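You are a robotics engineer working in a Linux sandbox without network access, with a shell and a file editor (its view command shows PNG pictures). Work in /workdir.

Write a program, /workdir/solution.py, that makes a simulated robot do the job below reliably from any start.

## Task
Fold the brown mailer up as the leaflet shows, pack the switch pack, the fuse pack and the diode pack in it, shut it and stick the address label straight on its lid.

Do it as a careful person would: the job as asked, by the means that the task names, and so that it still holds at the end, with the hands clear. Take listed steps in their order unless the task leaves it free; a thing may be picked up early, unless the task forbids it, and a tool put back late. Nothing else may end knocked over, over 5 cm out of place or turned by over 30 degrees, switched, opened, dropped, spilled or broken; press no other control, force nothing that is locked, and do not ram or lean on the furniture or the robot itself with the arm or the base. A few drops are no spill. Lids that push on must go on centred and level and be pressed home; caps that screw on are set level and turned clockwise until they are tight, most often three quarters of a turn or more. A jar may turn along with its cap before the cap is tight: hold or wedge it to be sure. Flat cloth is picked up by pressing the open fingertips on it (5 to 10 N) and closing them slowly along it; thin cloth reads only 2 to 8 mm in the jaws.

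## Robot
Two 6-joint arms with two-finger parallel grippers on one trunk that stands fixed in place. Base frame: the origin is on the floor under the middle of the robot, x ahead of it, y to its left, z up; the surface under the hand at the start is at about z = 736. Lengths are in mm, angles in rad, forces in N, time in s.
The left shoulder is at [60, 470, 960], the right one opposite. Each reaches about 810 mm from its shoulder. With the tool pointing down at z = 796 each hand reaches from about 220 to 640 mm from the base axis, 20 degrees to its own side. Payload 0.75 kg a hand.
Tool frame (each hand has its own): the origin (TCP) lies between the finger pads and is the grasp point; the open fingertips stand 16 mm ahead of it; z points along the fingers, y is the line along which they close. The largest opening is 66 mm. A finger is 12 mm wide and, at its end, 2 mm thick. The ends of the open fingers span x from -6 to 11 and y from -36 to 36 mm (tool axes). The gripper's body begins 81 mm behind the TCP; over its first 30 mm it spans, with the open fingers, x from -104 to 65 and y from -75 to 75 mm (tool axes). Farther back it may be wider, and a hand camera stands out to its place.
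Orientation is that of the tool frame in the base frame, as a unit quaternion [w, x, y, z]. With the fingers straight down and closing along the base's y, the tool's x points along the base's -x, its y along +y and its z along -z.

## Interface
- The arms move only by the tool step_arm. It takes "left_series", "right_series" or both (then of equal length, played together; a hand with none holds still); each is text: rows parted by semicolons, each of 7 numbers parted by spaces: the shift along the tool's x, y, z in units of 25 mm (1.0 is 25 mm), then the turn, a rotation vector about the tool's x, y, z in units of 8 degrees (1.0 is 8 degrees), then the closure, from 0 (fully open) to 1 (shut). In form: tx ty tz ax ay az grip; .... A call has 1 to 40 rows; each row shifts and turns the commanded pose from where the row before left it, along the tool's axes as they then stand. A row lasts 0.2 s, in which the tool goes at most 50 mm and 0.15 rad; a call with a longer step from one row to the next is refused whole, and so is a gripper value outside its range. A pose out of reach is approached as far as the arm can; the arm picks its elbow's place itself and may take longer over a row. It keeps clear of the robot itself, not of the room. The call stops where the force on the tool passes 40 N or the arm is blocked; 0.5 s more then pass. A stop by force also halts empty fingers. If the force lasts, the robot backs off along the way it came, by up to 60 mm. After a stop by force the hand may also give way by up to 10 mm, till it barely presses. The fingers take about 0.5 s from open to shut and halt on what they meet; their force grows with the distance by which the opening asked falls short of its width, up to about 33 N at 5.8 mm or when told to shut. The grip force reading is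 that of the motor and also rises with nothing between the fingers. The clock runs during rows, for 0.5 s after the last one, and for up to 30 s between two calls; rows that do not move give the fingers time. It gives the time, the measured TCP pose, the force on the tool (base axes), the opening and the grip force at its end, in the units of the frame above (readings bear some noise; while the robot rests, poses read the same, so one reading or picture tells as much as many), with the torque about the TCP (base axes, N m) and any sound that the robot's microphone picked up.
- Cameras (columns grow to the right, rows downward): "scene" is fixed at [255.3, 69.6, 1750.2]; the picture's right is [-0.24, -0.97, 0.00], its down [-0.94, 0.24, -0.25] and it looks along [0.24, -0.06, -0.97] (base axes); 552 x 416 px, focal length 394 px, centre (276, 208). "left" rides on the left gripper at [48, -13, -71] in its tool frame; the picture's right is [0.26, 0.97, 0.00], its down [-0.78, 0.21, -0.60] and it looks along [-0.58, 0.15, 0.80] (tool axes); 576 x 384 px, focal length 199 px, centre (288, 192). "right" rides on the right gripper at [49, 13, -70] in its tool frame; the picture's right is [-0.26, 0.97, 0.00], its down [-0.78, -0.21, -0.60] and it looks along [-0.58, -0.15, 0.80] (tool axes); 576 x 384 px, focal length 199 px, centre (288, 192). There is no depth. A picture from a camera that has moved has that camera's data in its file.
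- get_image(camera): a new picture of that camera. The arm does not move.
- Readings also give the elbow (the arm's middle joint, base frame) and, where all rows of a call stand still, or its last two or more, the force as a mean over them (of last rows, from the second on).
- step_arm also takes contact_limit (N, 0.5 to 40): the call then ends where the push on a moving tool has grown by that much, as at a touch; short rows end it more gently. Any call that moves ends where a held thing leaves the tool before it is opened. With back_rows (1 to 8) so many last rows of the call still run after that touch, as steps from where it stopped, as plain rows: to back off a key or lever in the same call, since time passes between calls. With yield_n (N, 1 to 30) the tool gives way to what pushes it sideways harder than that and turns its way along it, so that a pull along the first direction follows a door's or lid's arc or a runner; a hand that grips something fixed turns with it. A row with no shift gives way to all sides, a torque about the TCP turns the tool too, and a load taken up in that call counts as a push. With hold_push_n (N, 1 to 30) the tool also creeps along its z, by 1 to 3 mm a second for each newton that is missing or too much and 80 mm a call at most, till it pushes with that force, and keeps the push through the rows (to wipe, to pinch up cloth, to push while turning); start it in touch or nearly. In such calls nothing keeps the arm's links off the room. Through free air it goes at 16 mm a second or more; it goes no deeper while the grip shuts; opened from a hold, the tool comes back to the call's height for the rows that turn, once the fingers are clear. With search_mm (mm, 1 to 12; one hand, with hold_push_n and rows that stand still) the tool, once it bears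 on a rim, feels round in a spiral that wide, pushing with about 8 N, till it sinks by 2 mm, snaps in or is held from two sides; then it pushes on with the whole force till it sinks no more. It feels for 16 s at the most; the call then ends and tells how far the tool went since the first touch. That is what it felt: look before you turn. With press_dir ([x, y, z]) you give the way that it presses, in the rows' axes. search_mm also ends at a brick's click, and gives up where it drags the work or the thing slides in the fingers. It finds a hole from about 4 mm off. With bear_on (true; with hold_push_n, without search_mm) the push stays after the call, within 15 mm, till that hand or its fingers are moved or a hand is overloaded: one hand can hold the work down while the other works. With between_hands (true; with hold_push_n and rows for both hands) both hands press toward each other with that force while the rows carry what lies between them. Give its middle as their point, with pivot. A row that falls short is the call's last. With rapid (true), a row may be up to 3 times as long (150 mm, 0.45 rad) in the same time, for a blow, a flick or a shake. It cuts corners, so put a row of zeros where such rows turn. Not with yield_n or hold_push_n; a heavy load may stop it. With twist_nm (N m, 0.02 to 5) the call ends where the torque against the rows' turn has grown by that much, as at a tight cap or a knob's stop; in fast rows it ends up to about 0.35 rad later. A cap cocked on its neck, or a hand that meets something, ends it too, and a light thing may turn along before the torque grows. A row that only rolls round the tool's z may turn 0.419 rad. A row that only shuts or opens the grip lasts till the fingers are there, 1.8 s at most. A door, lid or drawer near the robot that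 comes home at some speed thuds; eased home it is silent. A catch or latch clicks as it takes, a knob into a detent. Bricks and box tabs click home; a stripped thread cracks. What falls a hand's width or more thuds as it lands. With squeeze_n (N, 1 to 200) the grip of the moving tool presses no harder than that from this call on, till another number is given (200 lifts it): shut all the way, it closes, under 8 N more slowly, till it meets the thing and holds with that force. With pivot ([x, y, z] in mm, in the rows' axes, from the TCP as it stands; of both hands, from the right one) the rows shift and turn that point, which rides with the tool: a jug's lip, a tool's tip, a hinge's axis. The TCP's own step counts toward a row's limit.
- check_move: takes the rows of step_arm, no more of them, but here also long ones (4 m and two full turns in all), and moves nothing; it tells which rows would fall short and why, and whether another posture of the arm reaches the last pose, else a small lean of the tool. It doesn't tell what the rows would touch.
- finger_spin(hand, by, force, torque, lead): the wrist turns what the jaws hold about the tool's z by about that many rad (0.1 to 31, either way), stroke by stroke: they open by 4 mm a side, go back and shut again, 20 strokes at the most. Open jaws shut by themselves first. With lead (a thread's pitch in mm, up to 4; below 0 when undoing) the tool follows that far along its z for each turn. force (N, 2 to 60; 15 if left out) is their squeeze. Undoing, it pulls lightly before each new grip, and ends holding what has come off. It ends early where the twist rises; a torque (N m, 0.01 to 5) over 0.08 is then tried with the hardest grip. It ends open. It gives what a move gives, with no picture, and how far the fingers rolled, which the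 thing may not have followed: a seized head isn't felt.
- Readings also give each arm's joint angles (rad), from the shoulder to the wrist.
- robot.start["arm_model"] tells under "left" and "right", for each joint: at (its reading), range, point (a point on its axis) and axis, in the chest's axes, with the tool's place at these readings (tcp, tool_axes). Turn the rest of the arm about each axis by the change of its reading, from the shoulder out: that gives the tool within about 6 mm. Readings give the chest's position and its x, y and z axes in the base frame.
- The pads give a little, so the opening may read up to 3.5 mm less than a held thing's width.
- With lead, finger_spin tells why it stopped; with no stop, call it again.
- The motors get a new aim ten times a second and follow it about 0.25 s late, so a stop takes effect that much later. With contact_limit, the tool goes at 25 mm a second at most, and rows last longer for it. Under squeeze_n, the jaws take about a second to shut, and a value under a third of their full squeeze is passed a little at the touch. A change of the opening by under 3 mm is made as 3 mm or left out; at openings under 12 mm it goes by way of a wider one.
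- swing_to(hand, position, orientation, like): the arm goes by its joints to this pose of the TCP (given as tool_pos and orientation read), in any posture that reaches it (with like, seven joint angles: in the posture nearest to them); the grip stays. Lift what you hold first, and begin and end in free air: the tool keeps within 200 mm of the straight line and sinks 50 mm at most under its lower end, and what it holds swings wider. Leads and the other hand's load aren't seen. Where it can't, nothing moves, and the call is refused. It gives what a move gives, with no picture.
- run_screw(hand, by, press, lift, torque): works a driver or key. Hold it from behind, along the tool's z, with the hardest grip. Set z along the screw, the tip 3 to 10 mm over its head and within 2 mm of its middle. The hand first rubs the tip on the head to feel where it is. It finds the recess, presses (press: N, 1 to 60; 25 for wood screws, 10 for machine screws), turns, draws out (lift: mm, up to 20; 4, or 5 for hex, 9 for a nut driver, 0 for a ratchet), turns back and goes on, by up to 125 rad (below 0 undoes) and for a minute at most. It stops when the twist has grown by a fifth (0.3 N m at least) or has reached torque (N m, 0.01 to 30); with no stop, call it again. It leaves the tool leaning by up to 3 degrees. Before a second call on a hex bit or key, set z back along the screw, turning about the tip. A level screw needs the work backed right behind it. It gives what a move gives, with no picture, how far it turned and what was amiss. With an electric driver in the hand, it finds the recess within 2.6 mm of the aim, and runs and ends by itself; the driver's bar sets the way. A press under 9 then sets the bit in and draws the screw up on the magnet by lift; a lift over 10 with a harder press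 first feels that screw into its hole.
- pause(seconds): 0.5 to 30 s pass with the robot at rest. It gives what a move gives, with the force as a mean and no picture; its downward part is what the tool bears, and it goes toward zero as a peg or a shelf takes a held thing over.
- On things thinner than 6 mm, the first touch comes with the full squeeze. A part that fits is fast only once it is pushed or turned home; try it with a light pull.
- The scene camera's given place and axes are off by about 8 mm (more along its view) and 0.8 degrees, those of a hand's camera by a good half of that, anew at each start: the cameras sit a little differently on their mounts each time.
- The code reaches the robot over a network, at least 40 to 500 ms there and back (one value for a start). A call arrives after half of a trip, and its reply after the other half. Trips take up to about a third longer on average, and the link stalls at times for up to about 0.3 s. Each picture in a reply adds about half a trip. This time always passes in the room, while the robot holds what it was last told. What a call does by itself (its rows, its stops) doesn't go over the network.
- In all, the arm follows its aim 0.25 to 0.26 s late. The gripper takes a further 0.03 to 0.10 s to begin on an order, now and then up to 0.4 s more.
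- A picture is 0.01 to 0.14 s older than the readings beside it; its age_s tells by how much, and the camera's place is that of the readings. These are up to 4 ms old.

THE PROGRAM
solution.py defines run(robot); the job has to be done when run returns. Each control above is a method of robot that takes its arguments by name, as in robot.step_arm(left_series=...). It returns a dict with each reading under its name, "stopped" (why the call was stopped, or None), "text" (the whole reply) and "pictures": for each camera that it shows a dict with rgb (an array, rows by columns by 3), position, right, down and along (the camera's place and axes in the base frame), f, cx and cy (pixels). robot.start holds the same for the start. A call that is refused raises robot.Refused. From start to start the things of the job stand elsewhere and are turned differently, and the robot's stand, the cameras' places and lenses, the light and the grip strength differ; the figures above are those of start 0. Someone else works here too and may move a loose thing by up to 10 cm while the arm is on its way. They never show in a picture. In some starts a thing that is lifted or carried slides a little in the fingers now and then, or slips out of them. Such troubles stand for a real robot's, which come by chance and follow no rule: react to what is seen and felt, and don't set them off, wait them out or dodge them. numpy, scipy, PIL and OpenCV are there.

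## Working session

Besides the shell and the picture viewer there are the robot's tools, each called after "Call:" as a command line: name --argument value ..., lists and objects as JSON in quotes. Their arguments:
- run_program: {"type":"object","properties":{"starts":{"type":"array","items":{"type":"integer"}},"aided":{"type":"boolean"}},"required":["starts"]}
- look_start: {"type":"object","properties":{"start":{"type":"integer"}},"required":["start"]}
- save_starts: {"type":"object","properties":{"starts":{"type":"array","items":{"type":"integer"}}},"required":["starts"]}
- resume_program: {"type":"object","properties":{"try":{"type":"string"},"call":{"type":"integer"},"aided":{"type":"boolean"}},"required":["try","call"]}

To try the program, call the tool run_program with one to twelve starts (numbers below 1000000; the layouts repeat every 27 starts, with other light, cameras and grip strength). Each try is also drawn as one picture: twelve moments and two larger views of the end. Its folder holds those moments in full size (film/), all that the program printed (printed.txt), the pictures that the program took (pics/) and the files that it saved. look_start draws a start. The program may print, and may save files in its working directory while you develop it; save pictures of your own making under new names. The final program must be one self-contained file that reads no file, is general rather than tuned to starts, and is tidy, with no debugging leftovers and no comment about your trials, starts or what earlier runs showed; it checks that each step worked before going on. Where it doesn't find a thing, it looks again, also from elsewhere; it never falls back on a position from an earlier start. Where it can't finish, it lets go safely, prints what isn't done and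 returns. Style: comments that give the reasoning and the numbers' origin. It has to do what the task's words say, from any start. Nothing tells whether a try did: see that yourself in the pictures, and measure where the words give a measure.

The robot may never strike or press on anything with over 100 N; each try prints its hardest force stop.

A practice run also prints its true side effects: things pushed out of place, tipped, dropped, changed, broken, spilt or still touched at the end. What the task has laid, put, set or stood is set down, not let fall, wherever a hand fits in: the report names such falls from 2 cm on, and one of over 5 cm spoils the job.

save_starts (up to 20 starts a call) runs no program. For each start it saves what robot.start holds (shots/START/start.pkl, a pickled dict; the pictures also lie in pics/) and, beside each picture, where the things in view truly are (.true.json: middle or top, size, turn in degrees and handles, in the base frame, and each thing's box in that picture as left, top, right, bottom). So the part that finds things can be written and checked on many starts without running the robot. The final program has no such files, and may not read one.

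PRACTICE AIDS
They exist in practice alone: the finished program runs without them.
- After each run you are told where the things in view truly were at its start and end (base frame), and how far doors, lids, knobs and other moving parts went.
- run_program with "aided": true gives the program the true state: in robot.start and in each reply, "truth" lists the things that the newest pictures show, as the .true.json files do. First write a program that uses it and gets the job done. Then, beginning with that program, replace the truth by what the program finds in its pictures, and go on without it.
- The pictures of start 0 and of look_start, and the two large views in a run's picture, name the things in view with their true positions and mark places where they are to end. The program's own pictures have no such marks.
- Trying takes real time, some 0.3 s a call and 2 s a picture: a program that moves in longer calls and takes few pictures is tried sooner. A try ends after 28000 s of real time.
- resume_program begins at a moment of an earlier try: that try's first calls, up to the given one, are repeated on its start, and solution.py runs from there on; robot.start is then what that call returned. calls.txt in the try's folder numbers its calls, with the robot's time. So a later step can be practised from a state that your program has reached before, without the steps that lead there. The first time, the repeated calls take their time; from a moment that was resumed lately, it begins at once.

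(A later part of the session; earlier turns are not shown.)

```bash
cd /workdir && cat runs/023_start0/log.txt; cat runs/023_start1/log.txt | cut -c1-200; ls runs/023_start0/pics; python3 - <<'E'
import pickle
f=open('/workdir/runs/023_start3/log.pkl','rb')
while 1:
    try: e=pickle.load(f)
    except EOFError: break
    if e['call']=='get_image':
        for t in e['truth']:
            if 'mailer' not in t['name']: print({k:v for k,v in t.items() if k in('name','centre','size','yaw','foot_top_z','tilt')})
E
```

```text
0 0s [0.0, -0.09, 1.78, 0.0, 1.45, 0.0]
0 0s [0.0, -0.09, 1.78, 0.0, 1.45, 0.0]
6 9s [ 330.3 -469.  1030.7] [ 332.5 -468.7 1039.5]
8 11s [ 330.3 -469.  1030.7] [ 330.3 -469.  1030.7] time: 11.3
left_tool_pos: [328.9, 468.2, 1028.4]
left_orientation: [-0.003, 0.001, 1.0, 0.0]
left_wrist_force: [0.4, 0.4, 3.6]
left_ft_torque: [-0.09, -0.01, 0.04]
left_gripper_width: 66.1
left_grip_force: 0.0
left_joint angles: [0.005, -0.286, 0.0, 1.979, 0.0, 1.456, 0.003]
left_elbow: [32.0, 470.1
9 13s [ 331.4 -466.6  989.6] [ 330.7 -466.3  988.4] [ 330.3 -469.   990.7]
0 0s [0.0, -0.09, 1.78, 0.0, 1.45, 0.0]
0 0s [0.0, -0.09, 1.78, 0.0, 1.45, 0.0]
6 8s [ 329.6 -469.3 1029.8] [ 331.6 -470.4 1035.9]
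8 10s [ 329.5 -469.3 1029.8] [ 329.6 -469.3 1029.8] time: 10.1
left_tool_pos: [329.8, 469.4, 1030.3]
left_orientation: [0.0, 0.004, 1.0, -0.001]
left_wrist_force: [0.4, -0.8, 3.9]
left_ft_torque: [0.0, 0.01, -0.02]
left_gripper_width: 66.0
left_grip_force: 0.1
left_joint angles: [0.002, -0.288, 0.0, 1.974, 0.002, 1.457, -0.007]
left_elbow: [32.0, 470
9 12s [ 328.7 -468.1  985.8] [ 328.3 -467.7  985.2] [ 329.6 -469.3  989.8]
000_left.json
000_left.png
000_right.json
000_right.png
000_scene.json
000_scene.png
007_scene.json
007_scene.png
{'name': 'switch pack', 'centre': [294.0, 248.0, 743.0], 'size': [56.0, 40.0, 16.0], 'yaw': -71.0, 'tilt': 0, 'foot_top_z': [735.0, 751.0]}
{'name': 'fuse pack', 'centre': [308.0, 144.0, 743.0], 'size': [52.0, 32.0, 16.0], 'yaw': -93.0, 'tilt': 0, 'foot_top_z': [735.0, 751.0]}
{'name': 'diode pack', 'centre': [429.0, 169.0, 743.0], 'size': [58.0, 36.0, 16.0], 'yaw': 143.0, 'tilt': 0, 'foot_top_z': [735.0, 751.0]}
{'name': 'address label', 'centre': [493.0, 155.0, 811.0], 'size': [70.0, 46.0, 0.0], 'yaw': -92.0, 'tilt': 0, 'foot_top_z': [810.0, 811.0]}
{'name': 'thumb screw', 'centre': [301.0, -537.0, 794.0], 'size': [18.0, 18.0, 45.0], 'yaw': -99.0, 'tilt': 0, 'foot_top_z': [771.0, 816.0]}
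{'name': 'grip clip', 'centre': [351.0, -612.0, 779.0], 'size': [52.0, 18.0, 22.0], 'yaw': -99.0, 'tilt': 0, 'foot_top_z': [768.0, 790.0]}
{'name': 'case cover', 'centre': [299.0, -640.0, 795.0], 'size': [228.0, 107.0, 39.0], 'yaw': -99.0, 'tilt': 0, 'foot_top_z': [775.0, 814.0]}
{'name': 'torch body', 'centre': [299.0, -640.0, 772.0], 'size': [228.0, 107.0, 72.0], 'yaw': -99.0, 'tilt': 0, 'foot_top_z': [736.0, 808.0]}
{'name': 'leaflet', 'centre': [583.0, -692.0, 868.0], 'size': [420.0, 193.0, 265.0], 'yaw': -99.0, 'tilt': 0, 'foot_top_z': [735.0, 1001.0]}
```

```bash
cd /workdir
python3 - <<'E'
p='/workdir/src/35_arms.py'; s=open(p).read()
s=s.replace("""            self.lag[k, j] = np.clip(lag[j], USUAL_LAG[k, j] - 0.016, USUAL_LAG[k, j] + 0.016)""","""            self.lag[k, j] = USUAL_LAG[k, j] + np.clip(lag[j] - USUAL_LAG[k, j], -LAG_SPREAD[j], LAG_SPREAD[j])""")
s=s.replace("MOTOR_LOW =","LAG_SPREAD = np.array([2, 16, 8, 4, 5, 4]) / 1000\nMOTOR_LOW =",1)
open(p,'w').write(s)
p='/workdir/src/40_vision.py'; s=open(p).read()
s=s.replace("""        for name, panel in PANELS.items():
            corners = apply(trial.frame[name], np.c_[panel.outline, np.full(len(panel.outline), MID)])
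            corners = (view.ground(view.project(corners), height) - trial.pose[:3, 3])[:, :2]
""","""        for name in NAMES:
            corners = (view.ground(view.project(trial.corners(name)), height) - trial.pose[:3, 3])[:, :2]
""")
open(p,'w').write(s)
p='/workdir/src/20_mailer.py'; s=open(p).read()
s=s.replace("""    def cast(self""","""    def corners(self, name):
        outline = PANELS[name].outline
        return apply(self.frame[name], np.c_[outline, np.full(len(outline), MID)])

    def cast(self""")
open(p,'w').write(s)
E
cat > src/50_room.py <<'E'
# ---------------------------------------------------------------------------
# The other things on the table
# ---------------------------------------------------------------------------

PACKS = {'switch pack': (56.0, 40.0), 'fuse pack': (52.0, 32.0), 'diode pack': (58.0, 36.0)}
PACK_HEIGHT = 16.0
LABEL = (70.0, 46.0)
LABEL_HEIGHT = 75.5  # on top of its feeder


def pack_colour(view, name):
    """The pixels of a pack's colour: blue switches, red fuses, green diodes."""
    if name == 'switch pack':
        return view.warmth < -0.25
    if name == 'fuse pack':
        return (view.warmth > 0.45) & (view.tint < -0.16)
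    return (view.tint > 0.16) & (view.warmth < 0.35)


def disc(radius):
    return cv2.getStructuringElement(cv2.MORPH_ELLIPSE, (2 * int(radius) + 1,) * 2)


def morph(mask, operation, radius):
    return cv2.morphologyEx(mask.astype(np.uint8), operation, disc(radius)) > 0


def rectangles(view, mask, height):
    """For each patch of the mask: the pose (x along the long side) and the size of
    the smallest rectangle round it, if it lies level at that height."""
    for contour in cv2.findContours(mask.astype(np.uint8), cv2.RETR_EXTERNAL, cv2.CHAIN_APPROX_NONE)[0]:
        if len(contour) > 20:
            middle, size, yaw = cv2.minAreaRect(view.ground(contour[:, 0], height)[:, :2].astype(np.float32))
            yield lying(*middle, height, yaw + 90 * (size[0] < size[1])), np.sort(size)[::-1]


def spot_pack(view, name, table_z):
    """The rough pose of a pack's underside, or None."""
    found = [(norm(size - PACKS[name]), pose) for pose, size in
             rectangles(view, morph(pack_colour(view, name), cv2.MORPH_CLOSE, 2), table_z + 10)]
    misfit, pose = min(found, key=lambda entry: entry[0], default=(np.inf, None))
    return shift(-10 * Z) @ pose if misfit < 22 else None


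def rectangle_corners(size, z=0.0):
    return np.array([(-1, -1, 1), (1, -1, 1), (1, 1, 1), (-1, 1, 1)]) * [size[0] / 2, size[1] / 2, z]


class Room:
    """What hands and mailer have to keep clear of, as plan views with a height each.

    A thing's picture, cast on the table from the scene camera, covers its true
    footprint, so the plans err on the safe side."""

    CELL = 4.0
    XS, YS = np.arange(-200, 1200, CELL), np.arange(-1100, 1100, CELL)
    # The robot's mounting plate ends at this x and z; a turret stands under each shoulder.
    PLATE_X, PLATE_Z, TURRET = 187.0, 833.0, 85.0

    def __init__(self, view, mailer, packs):
        self.table_z = mailer.pose[2, 3]
        self.places = np.stack(np.meshgrid(self.XS, self.YS, [self.table_z], indexing='ij'), -1)[:, :, 0]
        pixels = view.project(self.places)
        bare = (cv2.GaussianBlur(abs(view.warmth), (0, 0), 1) < 0.085) & view.table & (view.grey > 0.5)
        bare = self.patches(morph(view.sample(bare, pixels) > 0.5, cv2.MORPH_OPEN, 2), 8000, np.inf)
        hull = cv2.convexHull(self.places[bare][:, :2].astype(np.float32))
        hull = cv2.approxPolyDP(hull, 6, True)[:, 0]
        sides = np.roll(hull, -1, 0) - hull
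        rightward = unit(sides[sides[:, 1].argmin()])  # along the table's front edge
        self.inward = rightward[::-1] * [-1, 1]
        self.off_table = self.distances(self.polygon(hull))
        self.from_edge = self.distances(~self.polygon(hull))
        # The table goes on behind the leaflets and to the right of the picture.
        top = self.polygon(np.concatenate([hull + a * self.inward + b * rightward
                                           for a in (0, 500) for b in (0, 500)]))
        known = [mailer.corners(name) for name in NAMES]
        known += [apply(pose, rectangle_corners(PACKS[name], 8)) for name, pose in packs.items()]
        known = np.any([self.polygon(view.ground(view.project(c), self.table_z)) for c in known], 0)
        things = morph(top & ~morph(bare, cv2.MORPH_DILATE, 1) & ~morph(known, cv2.MORPH_DILATE, 3),
                       cv2.MORPH_OPEN, 3)
        depth = self.places[..., :2] @ self.inward - (hull @ self.inward).min()
        dark = self.patches(morph(things & (view.sample(view.grey, pixels, 1) < 0.7)
                                  & (view.sample(view.warmth, pixels) < 0.25), cv2.MORPH_OPEN, 6), 6000, np.inf)
        leaflets = self.patches(things & (depth > 430) & ~morph(dark, cv2.MORPH_DILATE, 6), 8000, np.inf)
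        turrets = np.any([norm((self.places - s) * LEVEL) < self.TURRET for s in SHOULDER.values()], 0)
        # Small things are as low as the wooden block, large ones as the feeder and the torch.
        self.layers = {'things': (self.distances(things), self.table_z + 40),
                       'large things': (self.distances(self.patches(things, 8000, np.inf)), self.table_z + 82),
                       'leaflets': (self.distances(leaflets), self.table_z + 270),
                       'plate': (self.distances(self.places[..., 0] < self.PLATE_X), self.PLATE_Z),
                       'turrets': (self.distances(turrets), 1000.0)}
        self.put_packs(packs)

    def put_packs(self, packs):
        plan = np.zeros(self.places.shape[:2], bool)
        for name, pose in packs.items():
            plan |= self.polygon(apply(pose, rectangle_corners(PACKS[name])))
        self.layers['packs'] = (self.distances(plan), self.table_z + PACK_HEIGHT)

    def polygon(self, points):
        """The plan of the points' convex hull."""
        cells = np.rint((points[:, :2] - [self.XS[0], self.YS[0]]) / self.CELL).astype(np.int32)
        plan = np.zeros(self.places.shape[:2], np.uint8)
        return cv2.fillConvexPoly(plan, cv2.convexHull(cells[:, ::-1].copy()), 1) > 0

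    def patches(self, plan, least, most):
        """The plan's connected patches whose area (mm2) lies in this range."""
        labels, _ = ndimage.label(plan)
        area = np.bincount(labels.ravel())[labels] * self.CELL ** 2
        return plan & (area > least) & (area < most)

    def distances(self, plan):
        cells = cv2.distanceTransform((~plan).astype(np.uint8), cv2.DIST_L2, cv2.DIST_MASK_PRECISE)
        return np.minimum(cells, 1000) * np.float32(self.CELL)

    def cells(self, points):
        return tuple(np.clip((points[..., k] - ticks[0]) / self.CELL + 0.5, 0, len(ticks) - 1).astype(np.int32)
                     for k, ticks in enumerate((self.XS, self.YS)))

    def clearance(self, balls, layers=None):
        """The least gap between a set of balls and the things in the room."""
        cells, nearest = self.cells(balls), np.inf
        for distances, top in (self.layers[name] for name in layers or self.layers):
            nearest = np.minimum(nearest, distances[cells] ** 2 + np.maximum(balls[..., 2] - top, 0) ** 2)
        return (np.sqrt(nearest) - balls[..., 3]).min(-1)
E
cat > dev/util.py <<'E'
import sys,pickle,time,json,glob,os; sys.path.insert(0,'/workdir')
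from lib import *
from tru import truth
np.set_printoptions(suppress=True,linewidth=200,precision=1)
def pic(f):
    d=json.load(open(f[:-4]+'.json')); d['rgb']=cv2.imread(f)[...,::-1].copy(); return d
def entries(run):
    f=open(f'/workdir/runs/{run}/log.pkl','rb'); L=[]
    while 1:
        try: L.append(pickle.load(f))
        except Exception: return L
def grid(ims,cols,out='/workdir/v/s.png'):
    ims=list(ims); ims+=[0*ims[0]]*(-len(ims)%cols); cv2.imwrite(out,np.vstack([np.hstack(ims[i:i+cols]) for i in range(0,len(ims),cols)])[...,::-1])
E
cat > dev/t4.py <<'E'
from util import *
ims=[]
for s in(0,1,2,3,4,5,6,8):
    p=pic(sorted(glob.glob(f'runs/023_start{s}/pics/*scene.png'))[-1]); t=time.time()
    v=View(p,camera_pose(p),table_colour(p)); M,sc=search(v,Mailer(shift([0,0,740])),[450,-130],300,np.arange(0,360,4)); t1=time.time()
    packs={n:spot_pack(v,n,740) for n in PACKS}; T=truth(s)
    print(s,round(sc,2),M.pose[:2,3]-T['brown mailer']['centre'][:2],round(wrap(yaw_of(M.pose)-T['brown mailer']['yaw'])),[None if q is None else ((q[:2,3]-T[n]['centre'][:2]).round().tolist(),round(wrap(yaw_of(q)-T[n]['yaw'],180))) for n,q in packs.items()])
    R=Room(v,M,{k:q for k,q in packs.items() if q is not None}); print('   ',round(t1-t,1),round(time.time()-t1,1),R.inward.round(2).tolist())
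    im=cv2.remap(p['rgb'],v.project(R.places).astype(np.float32),None,cv2.INTER_LINEAR)
    for (d,_),c in zip(list(R.layers.values())+[(R.off_table,0)],[(255,255,0),(255,128,0),(255,0,0),(0,0,255),(0,0,255),(0,255,0),(0,255,255)]):
        cv2.drawContours(im,cv2.findContours((d==0).astype(np.uint8),cv2.RETR_LIST,cv2.CHAIN_APPROX_NONE)[0],-1,c,1)
    ims.append(im[320:60:-1,450:50:-1])
grid(ims,4)
E
python3 build.py; cat runs/023_start0/pics/007_scene.json | head -c 400; python3 dev/t4.py
```

```text
{"position": [255.3, 69.6, 1750.2], "right": [-0.2441, -0.9697, 0.0], "down": [-0.9385, 0.2363, -0.2517], "along": [0.244, -0.0614, -0.9678], "f": 394.5, "cx": 276.0, "cy": 208.0, "age_s": 0.093}0 0.85 [-11. -14.] 1 [None, ([-18.0, -15.0], -1), ([-17.0, -11.0], 2)]
    0.3 0.1 [0.99, -0.15]
1 0.88 [-8.  9.] 0 [None, ([508.0, -576.0], -21), None]
    0.3 0.1 [0.99, 0.16]
2 0.9 [6. 1.] 2 [([6.0, 7.0], -1), ([7.0, 6.0], 1), ([6.0, 6.0], 0)]
    0.3 0.1 [0.97, -0.24]
3 0.82 [2. 0.] 1 [([5.0, -3.0], 0), ([4.0, -3.0], -1), None]
    0.3 0.0 [1.0, 0.02]
4 0.86 [-5. -2.] 1 [([-4.0, -2.0], 0), ([-3.0, -3.0], 0), ([-4.0, -2.0], 0)]
    0.3 0.1 [0.8, 0.6]
5 0.87 [12. 11.] -1 [([8.0, 5.0], 0), ([371.0, -633.0], 65), ([7.0, 4.0], 1)]
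    0.3 0.1 [1.0, 0.04]
6 0.85 [ -3. -15.] 1 [None, ([-3.0, -14.0], 1), None]
    0.3 0.1 [1.0, -0.05]
8 0.88 [10. -3.] 1 [None, ([6.0, 1.0], -1), None]
    0.3 0.1 [1.0, 0.01]
```

View /workdir/v/s.png

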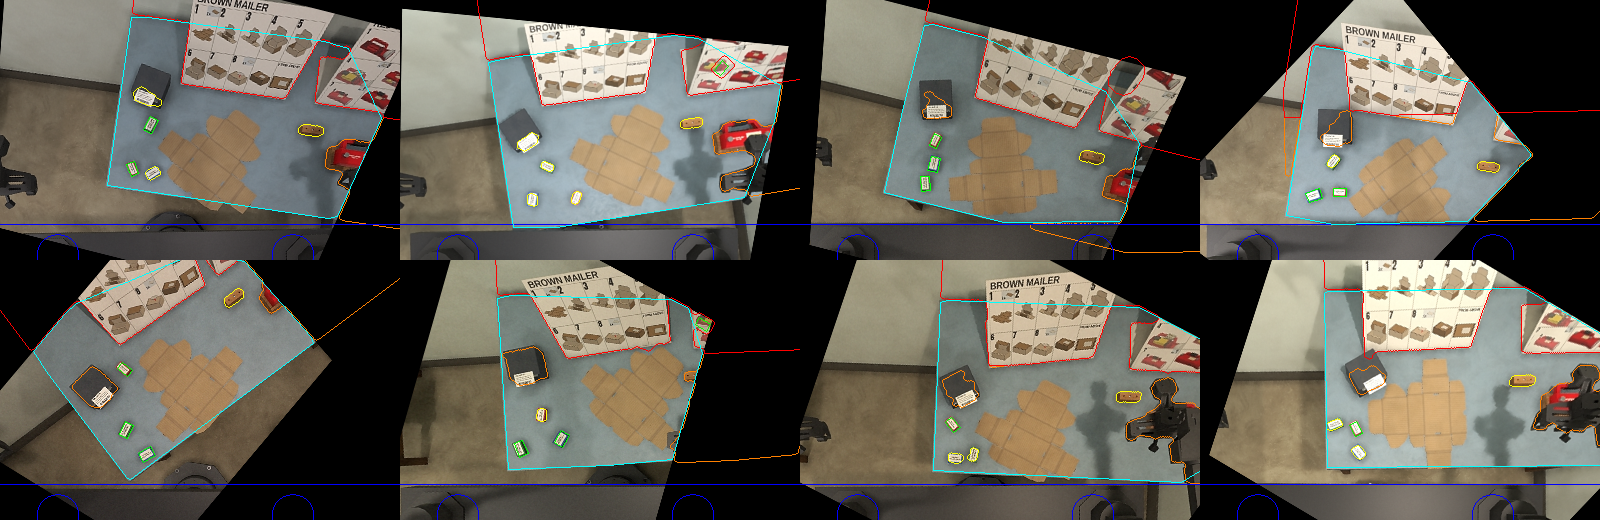

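```bash
cd /workdir && cat > dev/t5.py <<'E'
from util import *
out=pickle.load(open('dev/t1.pkl','rb')); ims=[]; raw=[]
for s,M in((7,lying(353.1,-141.1,740.6,-96.37)),(2,lying(330,-116.35,746.3,-85.68))):
    T=truth(s); m=T['brown mailer']; M=lying(*m['centre'][:2],M[2,3],m['yaw'])
    for n,h,S in[(k,16,.2) for k in PACKS]+[('address label',75.5,.5)]:
        P=lying(*T[n]['centre'][:2],M[2,3]+h,T[n]['yaw']); best=[]
        for d in out[s,'left']+out[s,'right']:
            v=View.__new__(View); v.pose=M@d['C']; v.focal=d['pic']['f']; v.centre=np.array([287.5,191.5]); u=v.project(P[:3,3])
            if 50<u[0]<520 and 30<u[1]<230: best.append((norm(v.eye-P[:3,3])**2/(v.eye[2]-P[2,3]),v,d))
        _,v,d=min(best,key=lambda b:b[0]); t=(np.arange(400)-200)*S
        G=apply(P,np.stack([*np.meshgrid(t,-t+(50 if h>20 else 0)),np.zeros((400,400))],-1)); im=cv2.remap(d['pic']['rgb'],v.project(G).astype(np.float32),None,cv2.INTER_CUBIC)
        k=int(10/S); im[::k,::4]=255,0,255; im[::4,::k]=255,0,255; ims.append(im); print(n,apply(inverse(P),v.eye))
grid(ims,4)
E
python3 dev/t5.py
```

```text
switch pack [-14.8 -28.1 127.9]
fuse pack [105.1 -83.3 237.4]
diode pack [-63.8   8.1 146.2]
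address label [-109.3 -184.2  159.9]
switch pack [  2.7   1.3 203.2]
fuse pack [129.5 229.3 162.2]
diode pack [-72.4  40.8 203.2]
address label [ 300.2 -280.3   68.5]
```

View /workdir/v/s.png

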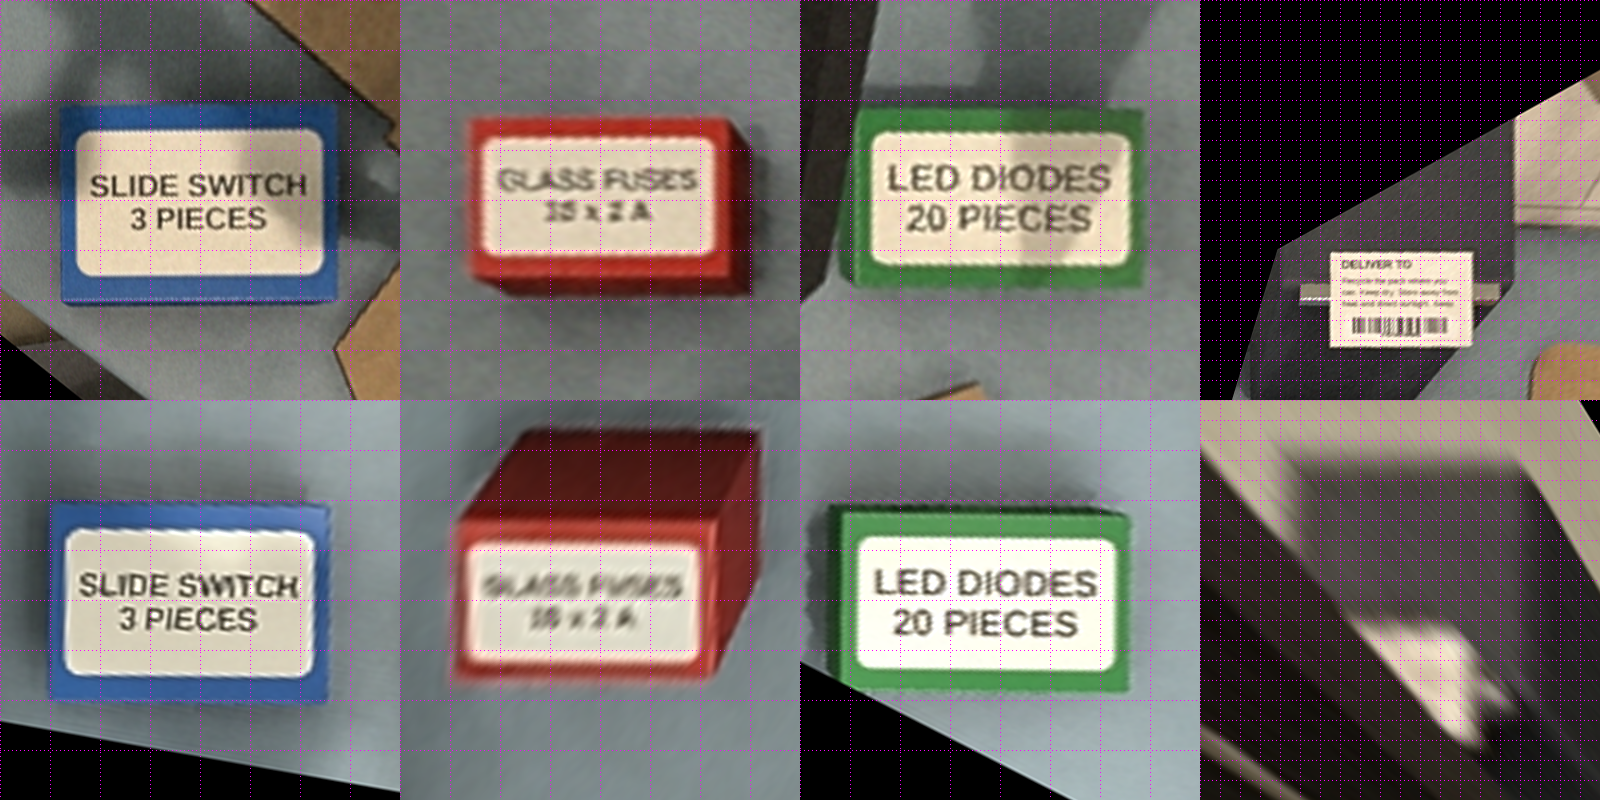

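```bash
cd /workdir && python3 - <<'E'
p='/workdir/src/40_vision.py'; s=open(p).read()
s=s[:s.index('def search(')]+'''def best_match(view, evidence, draw, size, near, spread, yaws, cell, method):
    """Slide the templates draw(yaw, ticks), size wide, over a level plan of the evidence,
    within the spread of the point near.  Gives the best score and its pose."""
    half, slack = int(size / 2 / cell), int(spread / cell)
    ticks = cell * np.arange(-half - slack, half + slack + 1)
    pixels = view.project(near + np.stack(np.meshgrid(ticks, ticks, [0.0]), -1)[:, :, 0])
    plan = cv2.remap(evidence.astype(np.float32), np.clip(pixels, -9, 9999).astype(np.float32), None,
                     cv2.INTER_LINEAR)
    found = []
    for yaw in yaws:
        template = draw(yaw, ticks[slack:len(ticks) - slack]).astype(np.float32)
        _, score, _, corner = cv2.minMaxLoc(cv2.matchTemplate(plan, template, method))
        found.append((score, *ticks[np.add(corner, half)], yaw))
    score, x, y, yaw = max(found)
    return score, lying(near[0] + x, near[1] + y, near[2], yaw)


def search(view, mailer, spread, yaws, cell=5.0):
    """Find the mailer, in its present shape, by its silhouette.  Gives the score (up to 1) and the mailer."""
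    near = mailer.pose[:3, 3]

    def draw(yaw, ticks):
        trial = mailer.at(lying(*near, yaw))
        shape = np.zeros((len(ticks),) * 2, np.uint8)
        for name in NAMES:
            corners = (view.ground(view.project(trial.corners(name)), near[2]) - near)[:, :2]
            cv2.fillPoly(shape, [np.rint(np.clip((corners - ticks[0]) / cell, -999, 999)).astype(np.int32)], 1)
        # Card is expected inside the silhouette and table in a band round it.
        template = 2.0 * shape - cv2.dilate(shape, np.ones((9, 9)))
        return template / abs(template).sum()

    score, pose = best_match(view, 1.0 * view.card - view.table, draw, 660, near, spread, yaws, cell, cv2.TM_CCORR)
    return score, mailer.at(pose)
'''
open(p,'w').write(s)
p='/workdir/src/50_room.py'; s=open(p).read()
s=s[:s.index('LABEL = ')]+'''LABEL = (70.0, 46.0)
LABEL_HEIGHT = 75.5
# The label lies on its feeder's front edge; the feeder's middle is this far along the label's y.
FEEDER, FEEDER_BEHIND = (120.0, 120.0), 60.0

# How things look from above: rectangles (size, y of the middle, colour divided by the table's).
WHITE = (1.6, 1.4, 1.25)
LOOKS = {name: [(size, 0, colour), (np.multiply(size, (0.89, 0.74)), 0, WHITE)] for (name, size), colour
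         in zip(PACKS.items(), ((0.35, 0.6, 1.05), (1.5, 0.35, 0.27), (0.5, 0.9, 0.48)))}
LOOKS['label'] = [(FEEDER, FEEDER_BEHIND, (0.5, 0.47, 0.45)), (LABEL, 0, WHITE)]


def hues(rgb):
    """Two colour ratios and, weighted lightly because of shadows, the brightness; all 0 on the table."""
    red, green, blue = np.moveaxis(rgb, 2, 0)
    grey = rgb.mean(2)
    return np.dstack([(red - blue) / (grey + 0.1), (2 * green - red - blue) / (grey + 0.1), 0.4 * (grey - 1)])


def spot(view, name, near, spread, yaws, cell):
    """Find a pack or the label by its looks; near is at the height of its top.
    Gives the correlation and the pose of its top."""
    def draw(yaw, ticks):
        local = apply(turn(Z, -yaw), np.stack(np.meshgrid(ticks, ticks, [0.0]), -1)[:, :, 0])
        rgb = np.ones(local.shape)
        for size, y, colour in LOOKS[name]:
            inside = (np.divide(size, 2) - abs(local[..., :2] - [0, y])).min(-1)
            rgb += (colour - rgb) * np.clip(inside / cell + 0.5, 0, 1)[..., None]
        return hues(cv2.GaussianBlur(rgb, (0, 0), 0.8))

    size = 270 if name == 'label' else 80
    return best_match(view, hues(view.rgb), draw, size, np.asarray(near), spread, yaws, cell, cv2.TM_CCOEFF_NORMED)


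def disc(radius):
    return cv2.getStructuringElement(cv2.MORPH_ELLIPSE, (2 * int(radius) + 1,) * 2)


def morph(mask, operation, radius):
    return cv2.morphologyEx(mask.astype(np.uint8), operation, disc(radius)) > 0


'''+s[s.index('def rectangle_corners'):]
s=s.replace("def __init__(self, view, mailer, packs):","def __init__(self, view, mailer, packs, label):")
s=s.replace("""        hull = cv2.approxPolyDP(hull, 6, True)[:, 0]
        sides = np.roll(hull, -1, 0) - hull
        rightward = unit(sides[sides[:, 1].argmin()])  # along the table's front edge
        self.inward = rightward[::-1] * [-1, 1]
""","""        hull = cv2.approxPolyDP(hull, 6, True)[:, 0]
        sides = np.roll(hull, -1, 0) - hull
        self.inward = -unit(sides[sides[:, 0].argmin()])  # along the table's left edge
        rightward = self.inward[::-1] * [1, -1]
""")
s=s.replace("""        bare = self.patches(morph(view.sample(bare, pixels) > 0.5, cv2.MORPH_OPEN, 2), 8000, np.inf)""","""        plate = self.places[..., 0] < self.PLATE_X
        bare = self.large(morph((view.sample(bare, pixels) > 0.5) & ~plate, cv2.MORPH_OPEN, 2))""")
s=s.replace("""        known += [apply(pose, rectangle_corners(PACKS[name], 8)) for name, pose in packs.items()]
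""","""        known += [apply(pose, rectangle_corners(PACKS[name])) for name, pose in packs.items()]
        feeder = np.concatenate([apply(label, rectangle_corners(FEEDER, z) + FEEDER_BEHIND * Y)
                                 for z in (0, -LABEL_HEIGHT)])
        known += [feeder, apply(label, rectangle_corners(LABEL))]
""")
a=s.index("        dark = "); b=s.index("        turrets =")
s=s[:a]+s[a:b][:0]+s[b:]
a=s.index("        # Small things"); b=s.index("        self.put_packs(packs)")
s=s[:a]+"""        # Small things are as low as the wooden block, large ones as the torch; the leaflets stand at the back.
        self.layers = {'things': (self.distances(things), self.table_z + 40),
                       'large things': (self.distances(self.large(things)), self.table_z + 82),
                       'leaflets': (self.distances(self.large(things & (depth > 400))), self.table_z + 270),
                       'feeder': (self.distances(self.polygon(feeder)), label[2, 3]),
                       'label': (self.distances(self.polygon(apply(label, rectangle_corners(LABEL)))), label[2, 3]),
                       'plate': (self.distances(plate), self.PLATE_Z),
                       'turrets': (self.distances(turrets), 1000.0)}
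"""+s[b:]
s=s.replace('''    def patches(self, plan, least, most):
        """The plan's connected patches whose area (mm2) lies in this range."""
        labels, _ = ndimage.label(plan)
        area = np.bincount(labels.ravel())[labels] * self.CELL ** 2
        return plan & (area > least) & (area < most)''','''    def large(self, plan):
        """The plan's connected patches of more than 80 cm2."""
        labels, _ = ndimage.label(plan)
        return plan & (np.bincount(labels.ravel())[labels] * self.CELL ** 2 > 8000)''')
s=s.replace("things = morph(top & ~morph","things = morph(top & ~plate & ~morph")
open(p,'w').write(s)
E
cat > dev/t4.py <<'E'
from util import *
ims=[]
for s in(0,1,2,3,4,5,6,8):
    p=pic(sorted(glob.glob(f'runs/023_start{s}/pics/*scene.png'))[-1]); t=time.time()
    v=View(p,camera_pose(p),table_colour(p)); sc,M=search(v,Mailer(shift([450,-130,740])),300,np.arange(0,360,4)); t1=time.time()
    F={n:spot(v,n,[480,50,756],330,np.arange(0,180,10),3) for n in PACKS}; T=truth(s); F['address label']=spot(v,'label',[560,100,815],280,np.arange(-180,1,5),4)
    print(s,round(sc,2),M.pose[:2,3]-T['brown mailer']['centre'][:2],[(round(c,2),(q[:2,3]-T[n]['centre'][:2]).round().astype(int).tolist(),round(wrap(yaw_of(q)-T[n]['yaw'],180))) for n,(c,q) in F.items()])
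    R=Room(v,M,{k:F[k][1] for k in PACKS},F['address label'][1]); print('   ',round(t1-t,1),round(time.time()-t1,1),R.inward.round(2).tolist())
    im=cv2.remap(p['rgb'],v.project(R.places).astype(np.float32),None,cv2.INTER_LINEAR)
    for (d,_),c in zip(list(R.layers.values())+[(R.off_table,0)],[(255,255,0),(255,128,0),(255,0,0),(255,0,255),(255,0,255),(0,0,255),(0,0,255),(0,255,0),(0,255,255)]):
        cv2.drawContours(im,cv2.findContours((d==0).astype(np.uint8),cv2.RETR_LIST,cv2.CHAIN_APPROX_NONE)[0],-1,c,1)
    ims.append(im[320:60:-1,450:50:-1])
grid(ims,4)
E
python3 build.py; python3 dev/t4.py
```

```text
0 0.85 [-11. -14.] [(0.91, [-17, -13], -2), (0.95, [-19, -15], -2), (0.89, [-19, -11], -2), (0.46, [-18, -17], 3)]
    0.3 0.6 [0.99, -0.14]
1 0.88 [-8.  9.] [(0.9, [-12, 3], -2), (0.94, [-10, 4], 2), (0.89, [-13, 4], 6), (0.51, [-12, -5], 7)]
    0.3 0.5 [0.99, 0.15]
2 0.9 [6. 1.] [(0.88, [5, 6], 3), (0.84, [3, 7], -4), (0.88, [5, 7], -4), (0.51, [10, 7], -2)]
    0.3 0.5 [0.98, -0.22]
3 0.82 [2. 0.] [(0.87, [3, -3], 1), (0.9, [4, -4], 3), (0.83, [3, -5], -3), (0.54, [3, -7], -3)]
    0.3 0.5 [0.99, -0.16]
4 0.86 [-5. -2.] [(0.89, [-5, -2], -1), (0.85, [-5, -6], 0), (0.86, [-4, -3], -5), (0.37, [3, -6], -1)]
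    0.3 0.5 [0.8, 0.6]
5 0.87 [12. 11.] [(0.84, [9, 4], 2), (0.76, [6, 4], -1), (0.74, [7, 2], -2), (0.38, [15, -4], -22)]
    0.3 0.5 [1.0, 0.06]
6 0.85 [ -3. -15.] [(0.88, [0, -14], -5), (0.92, [-3, -13], 2), (0.87, [1, -14], 4), (0.35, [60, 229], 66)]
    0.3 0.5 [1.0, -0.04]
8 0.88 [10. -3.] [(0.88, [7, 3], 1), (0.83, [6, 0], 3), (0.76, [7, 0], -2), (0.36, [-13, 314], 65)]
    0.3 0.5 [1.0, 0.02]
```

View /workdir/v/s.png

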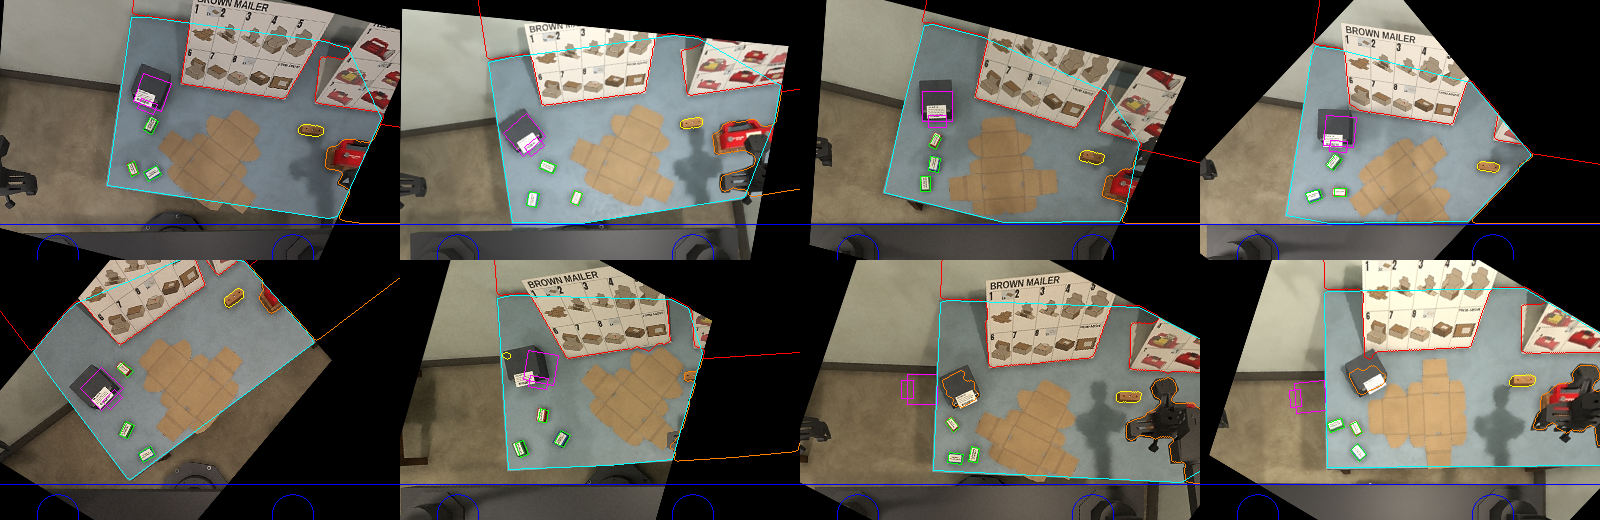

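```bash
cd /workdir && python3 - <<'E'
p='/workdir/src/50_room.py'; s=open(p).read()
s=s.replace("# How things look from above: rectangles (size, y of the middle, colour divided by the table's).","# How things look from above: rectangles round one middle, with colours divided by the table's.")
s=s.replace("[(size, 0, colour), (np.multiply(size, (0.89, 0.74)), 0, WHITE)]","[(size, colour), (np.multiply(size, (0.89, 0.74)), WHITE)]")
s=s.replace("[(FEEDER, FEEDER_BEHIND, (0.5, 0.47, 0.45)), (LABEL, 0, WHITE)]","[(FEEDER, (0.5, 0.47, 0.45)), (LABEL, WHITE)]")
s=s.replace('''def hues(rgb):
    """Two colour ratios and, weighted lightly because of shadows, the brightness; all 0 on the table."""''','''def hues(rgb, brightness):
    """Two colour ratios and the brightness, with the given weight; all are 0 on the table."""''')
s=s.replace("0.4 * (grey - 1)])","brightness * (grey - 1)])")
s=s.replace("for size, y, colour in","for size, colour in").replace("abs(local[..., :2] - [0, y])","abs(local[..., :2])")
s=s.replace('''    def draw(yaw, ticks):
        local = apply(turn(Z, -yaw)''','''    width, brightness = (100, 3.0) if name == 'label' else (80, 0.4)

    def draw(yaw, ticks):
        local = apply(turn(Z, -yaw)''')
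s=s.replace("(0, 0), 0.8))\n\n    size = 270 if name == 'label' else 80\n    return best_match(view, hues(view.rgb), draw, size, np.asarray(near), spread, yaws, cell, cv2.TM_CCOEFF_NORMED)","(0, 0), 0.8), brightness)\n\n    return best_match(view, hues(view.rgb, brightness), draw, width, np.asarray(near), spread, yaws, cell,\n                      cv2.TM_CCOEFF_NORMED)")
open(p,'w').write(s)
E
python3 build.py; python3 dev/t4.py | grep -v '^ ' | sed 's/.*), (/(/'
```

```text
(0.88, [-18, -9], 3)]
(0.87, [-16, 7], 2)]
(0.88, [10, 7], 3)]
(0.86, [3, -3], 2)]
(0.85, [-1, -2], -1)]
(0.84, [7, 8], 3)]
(0.88, [-4, -11], 1)]
(0.87, [11, -2], 0)]
```

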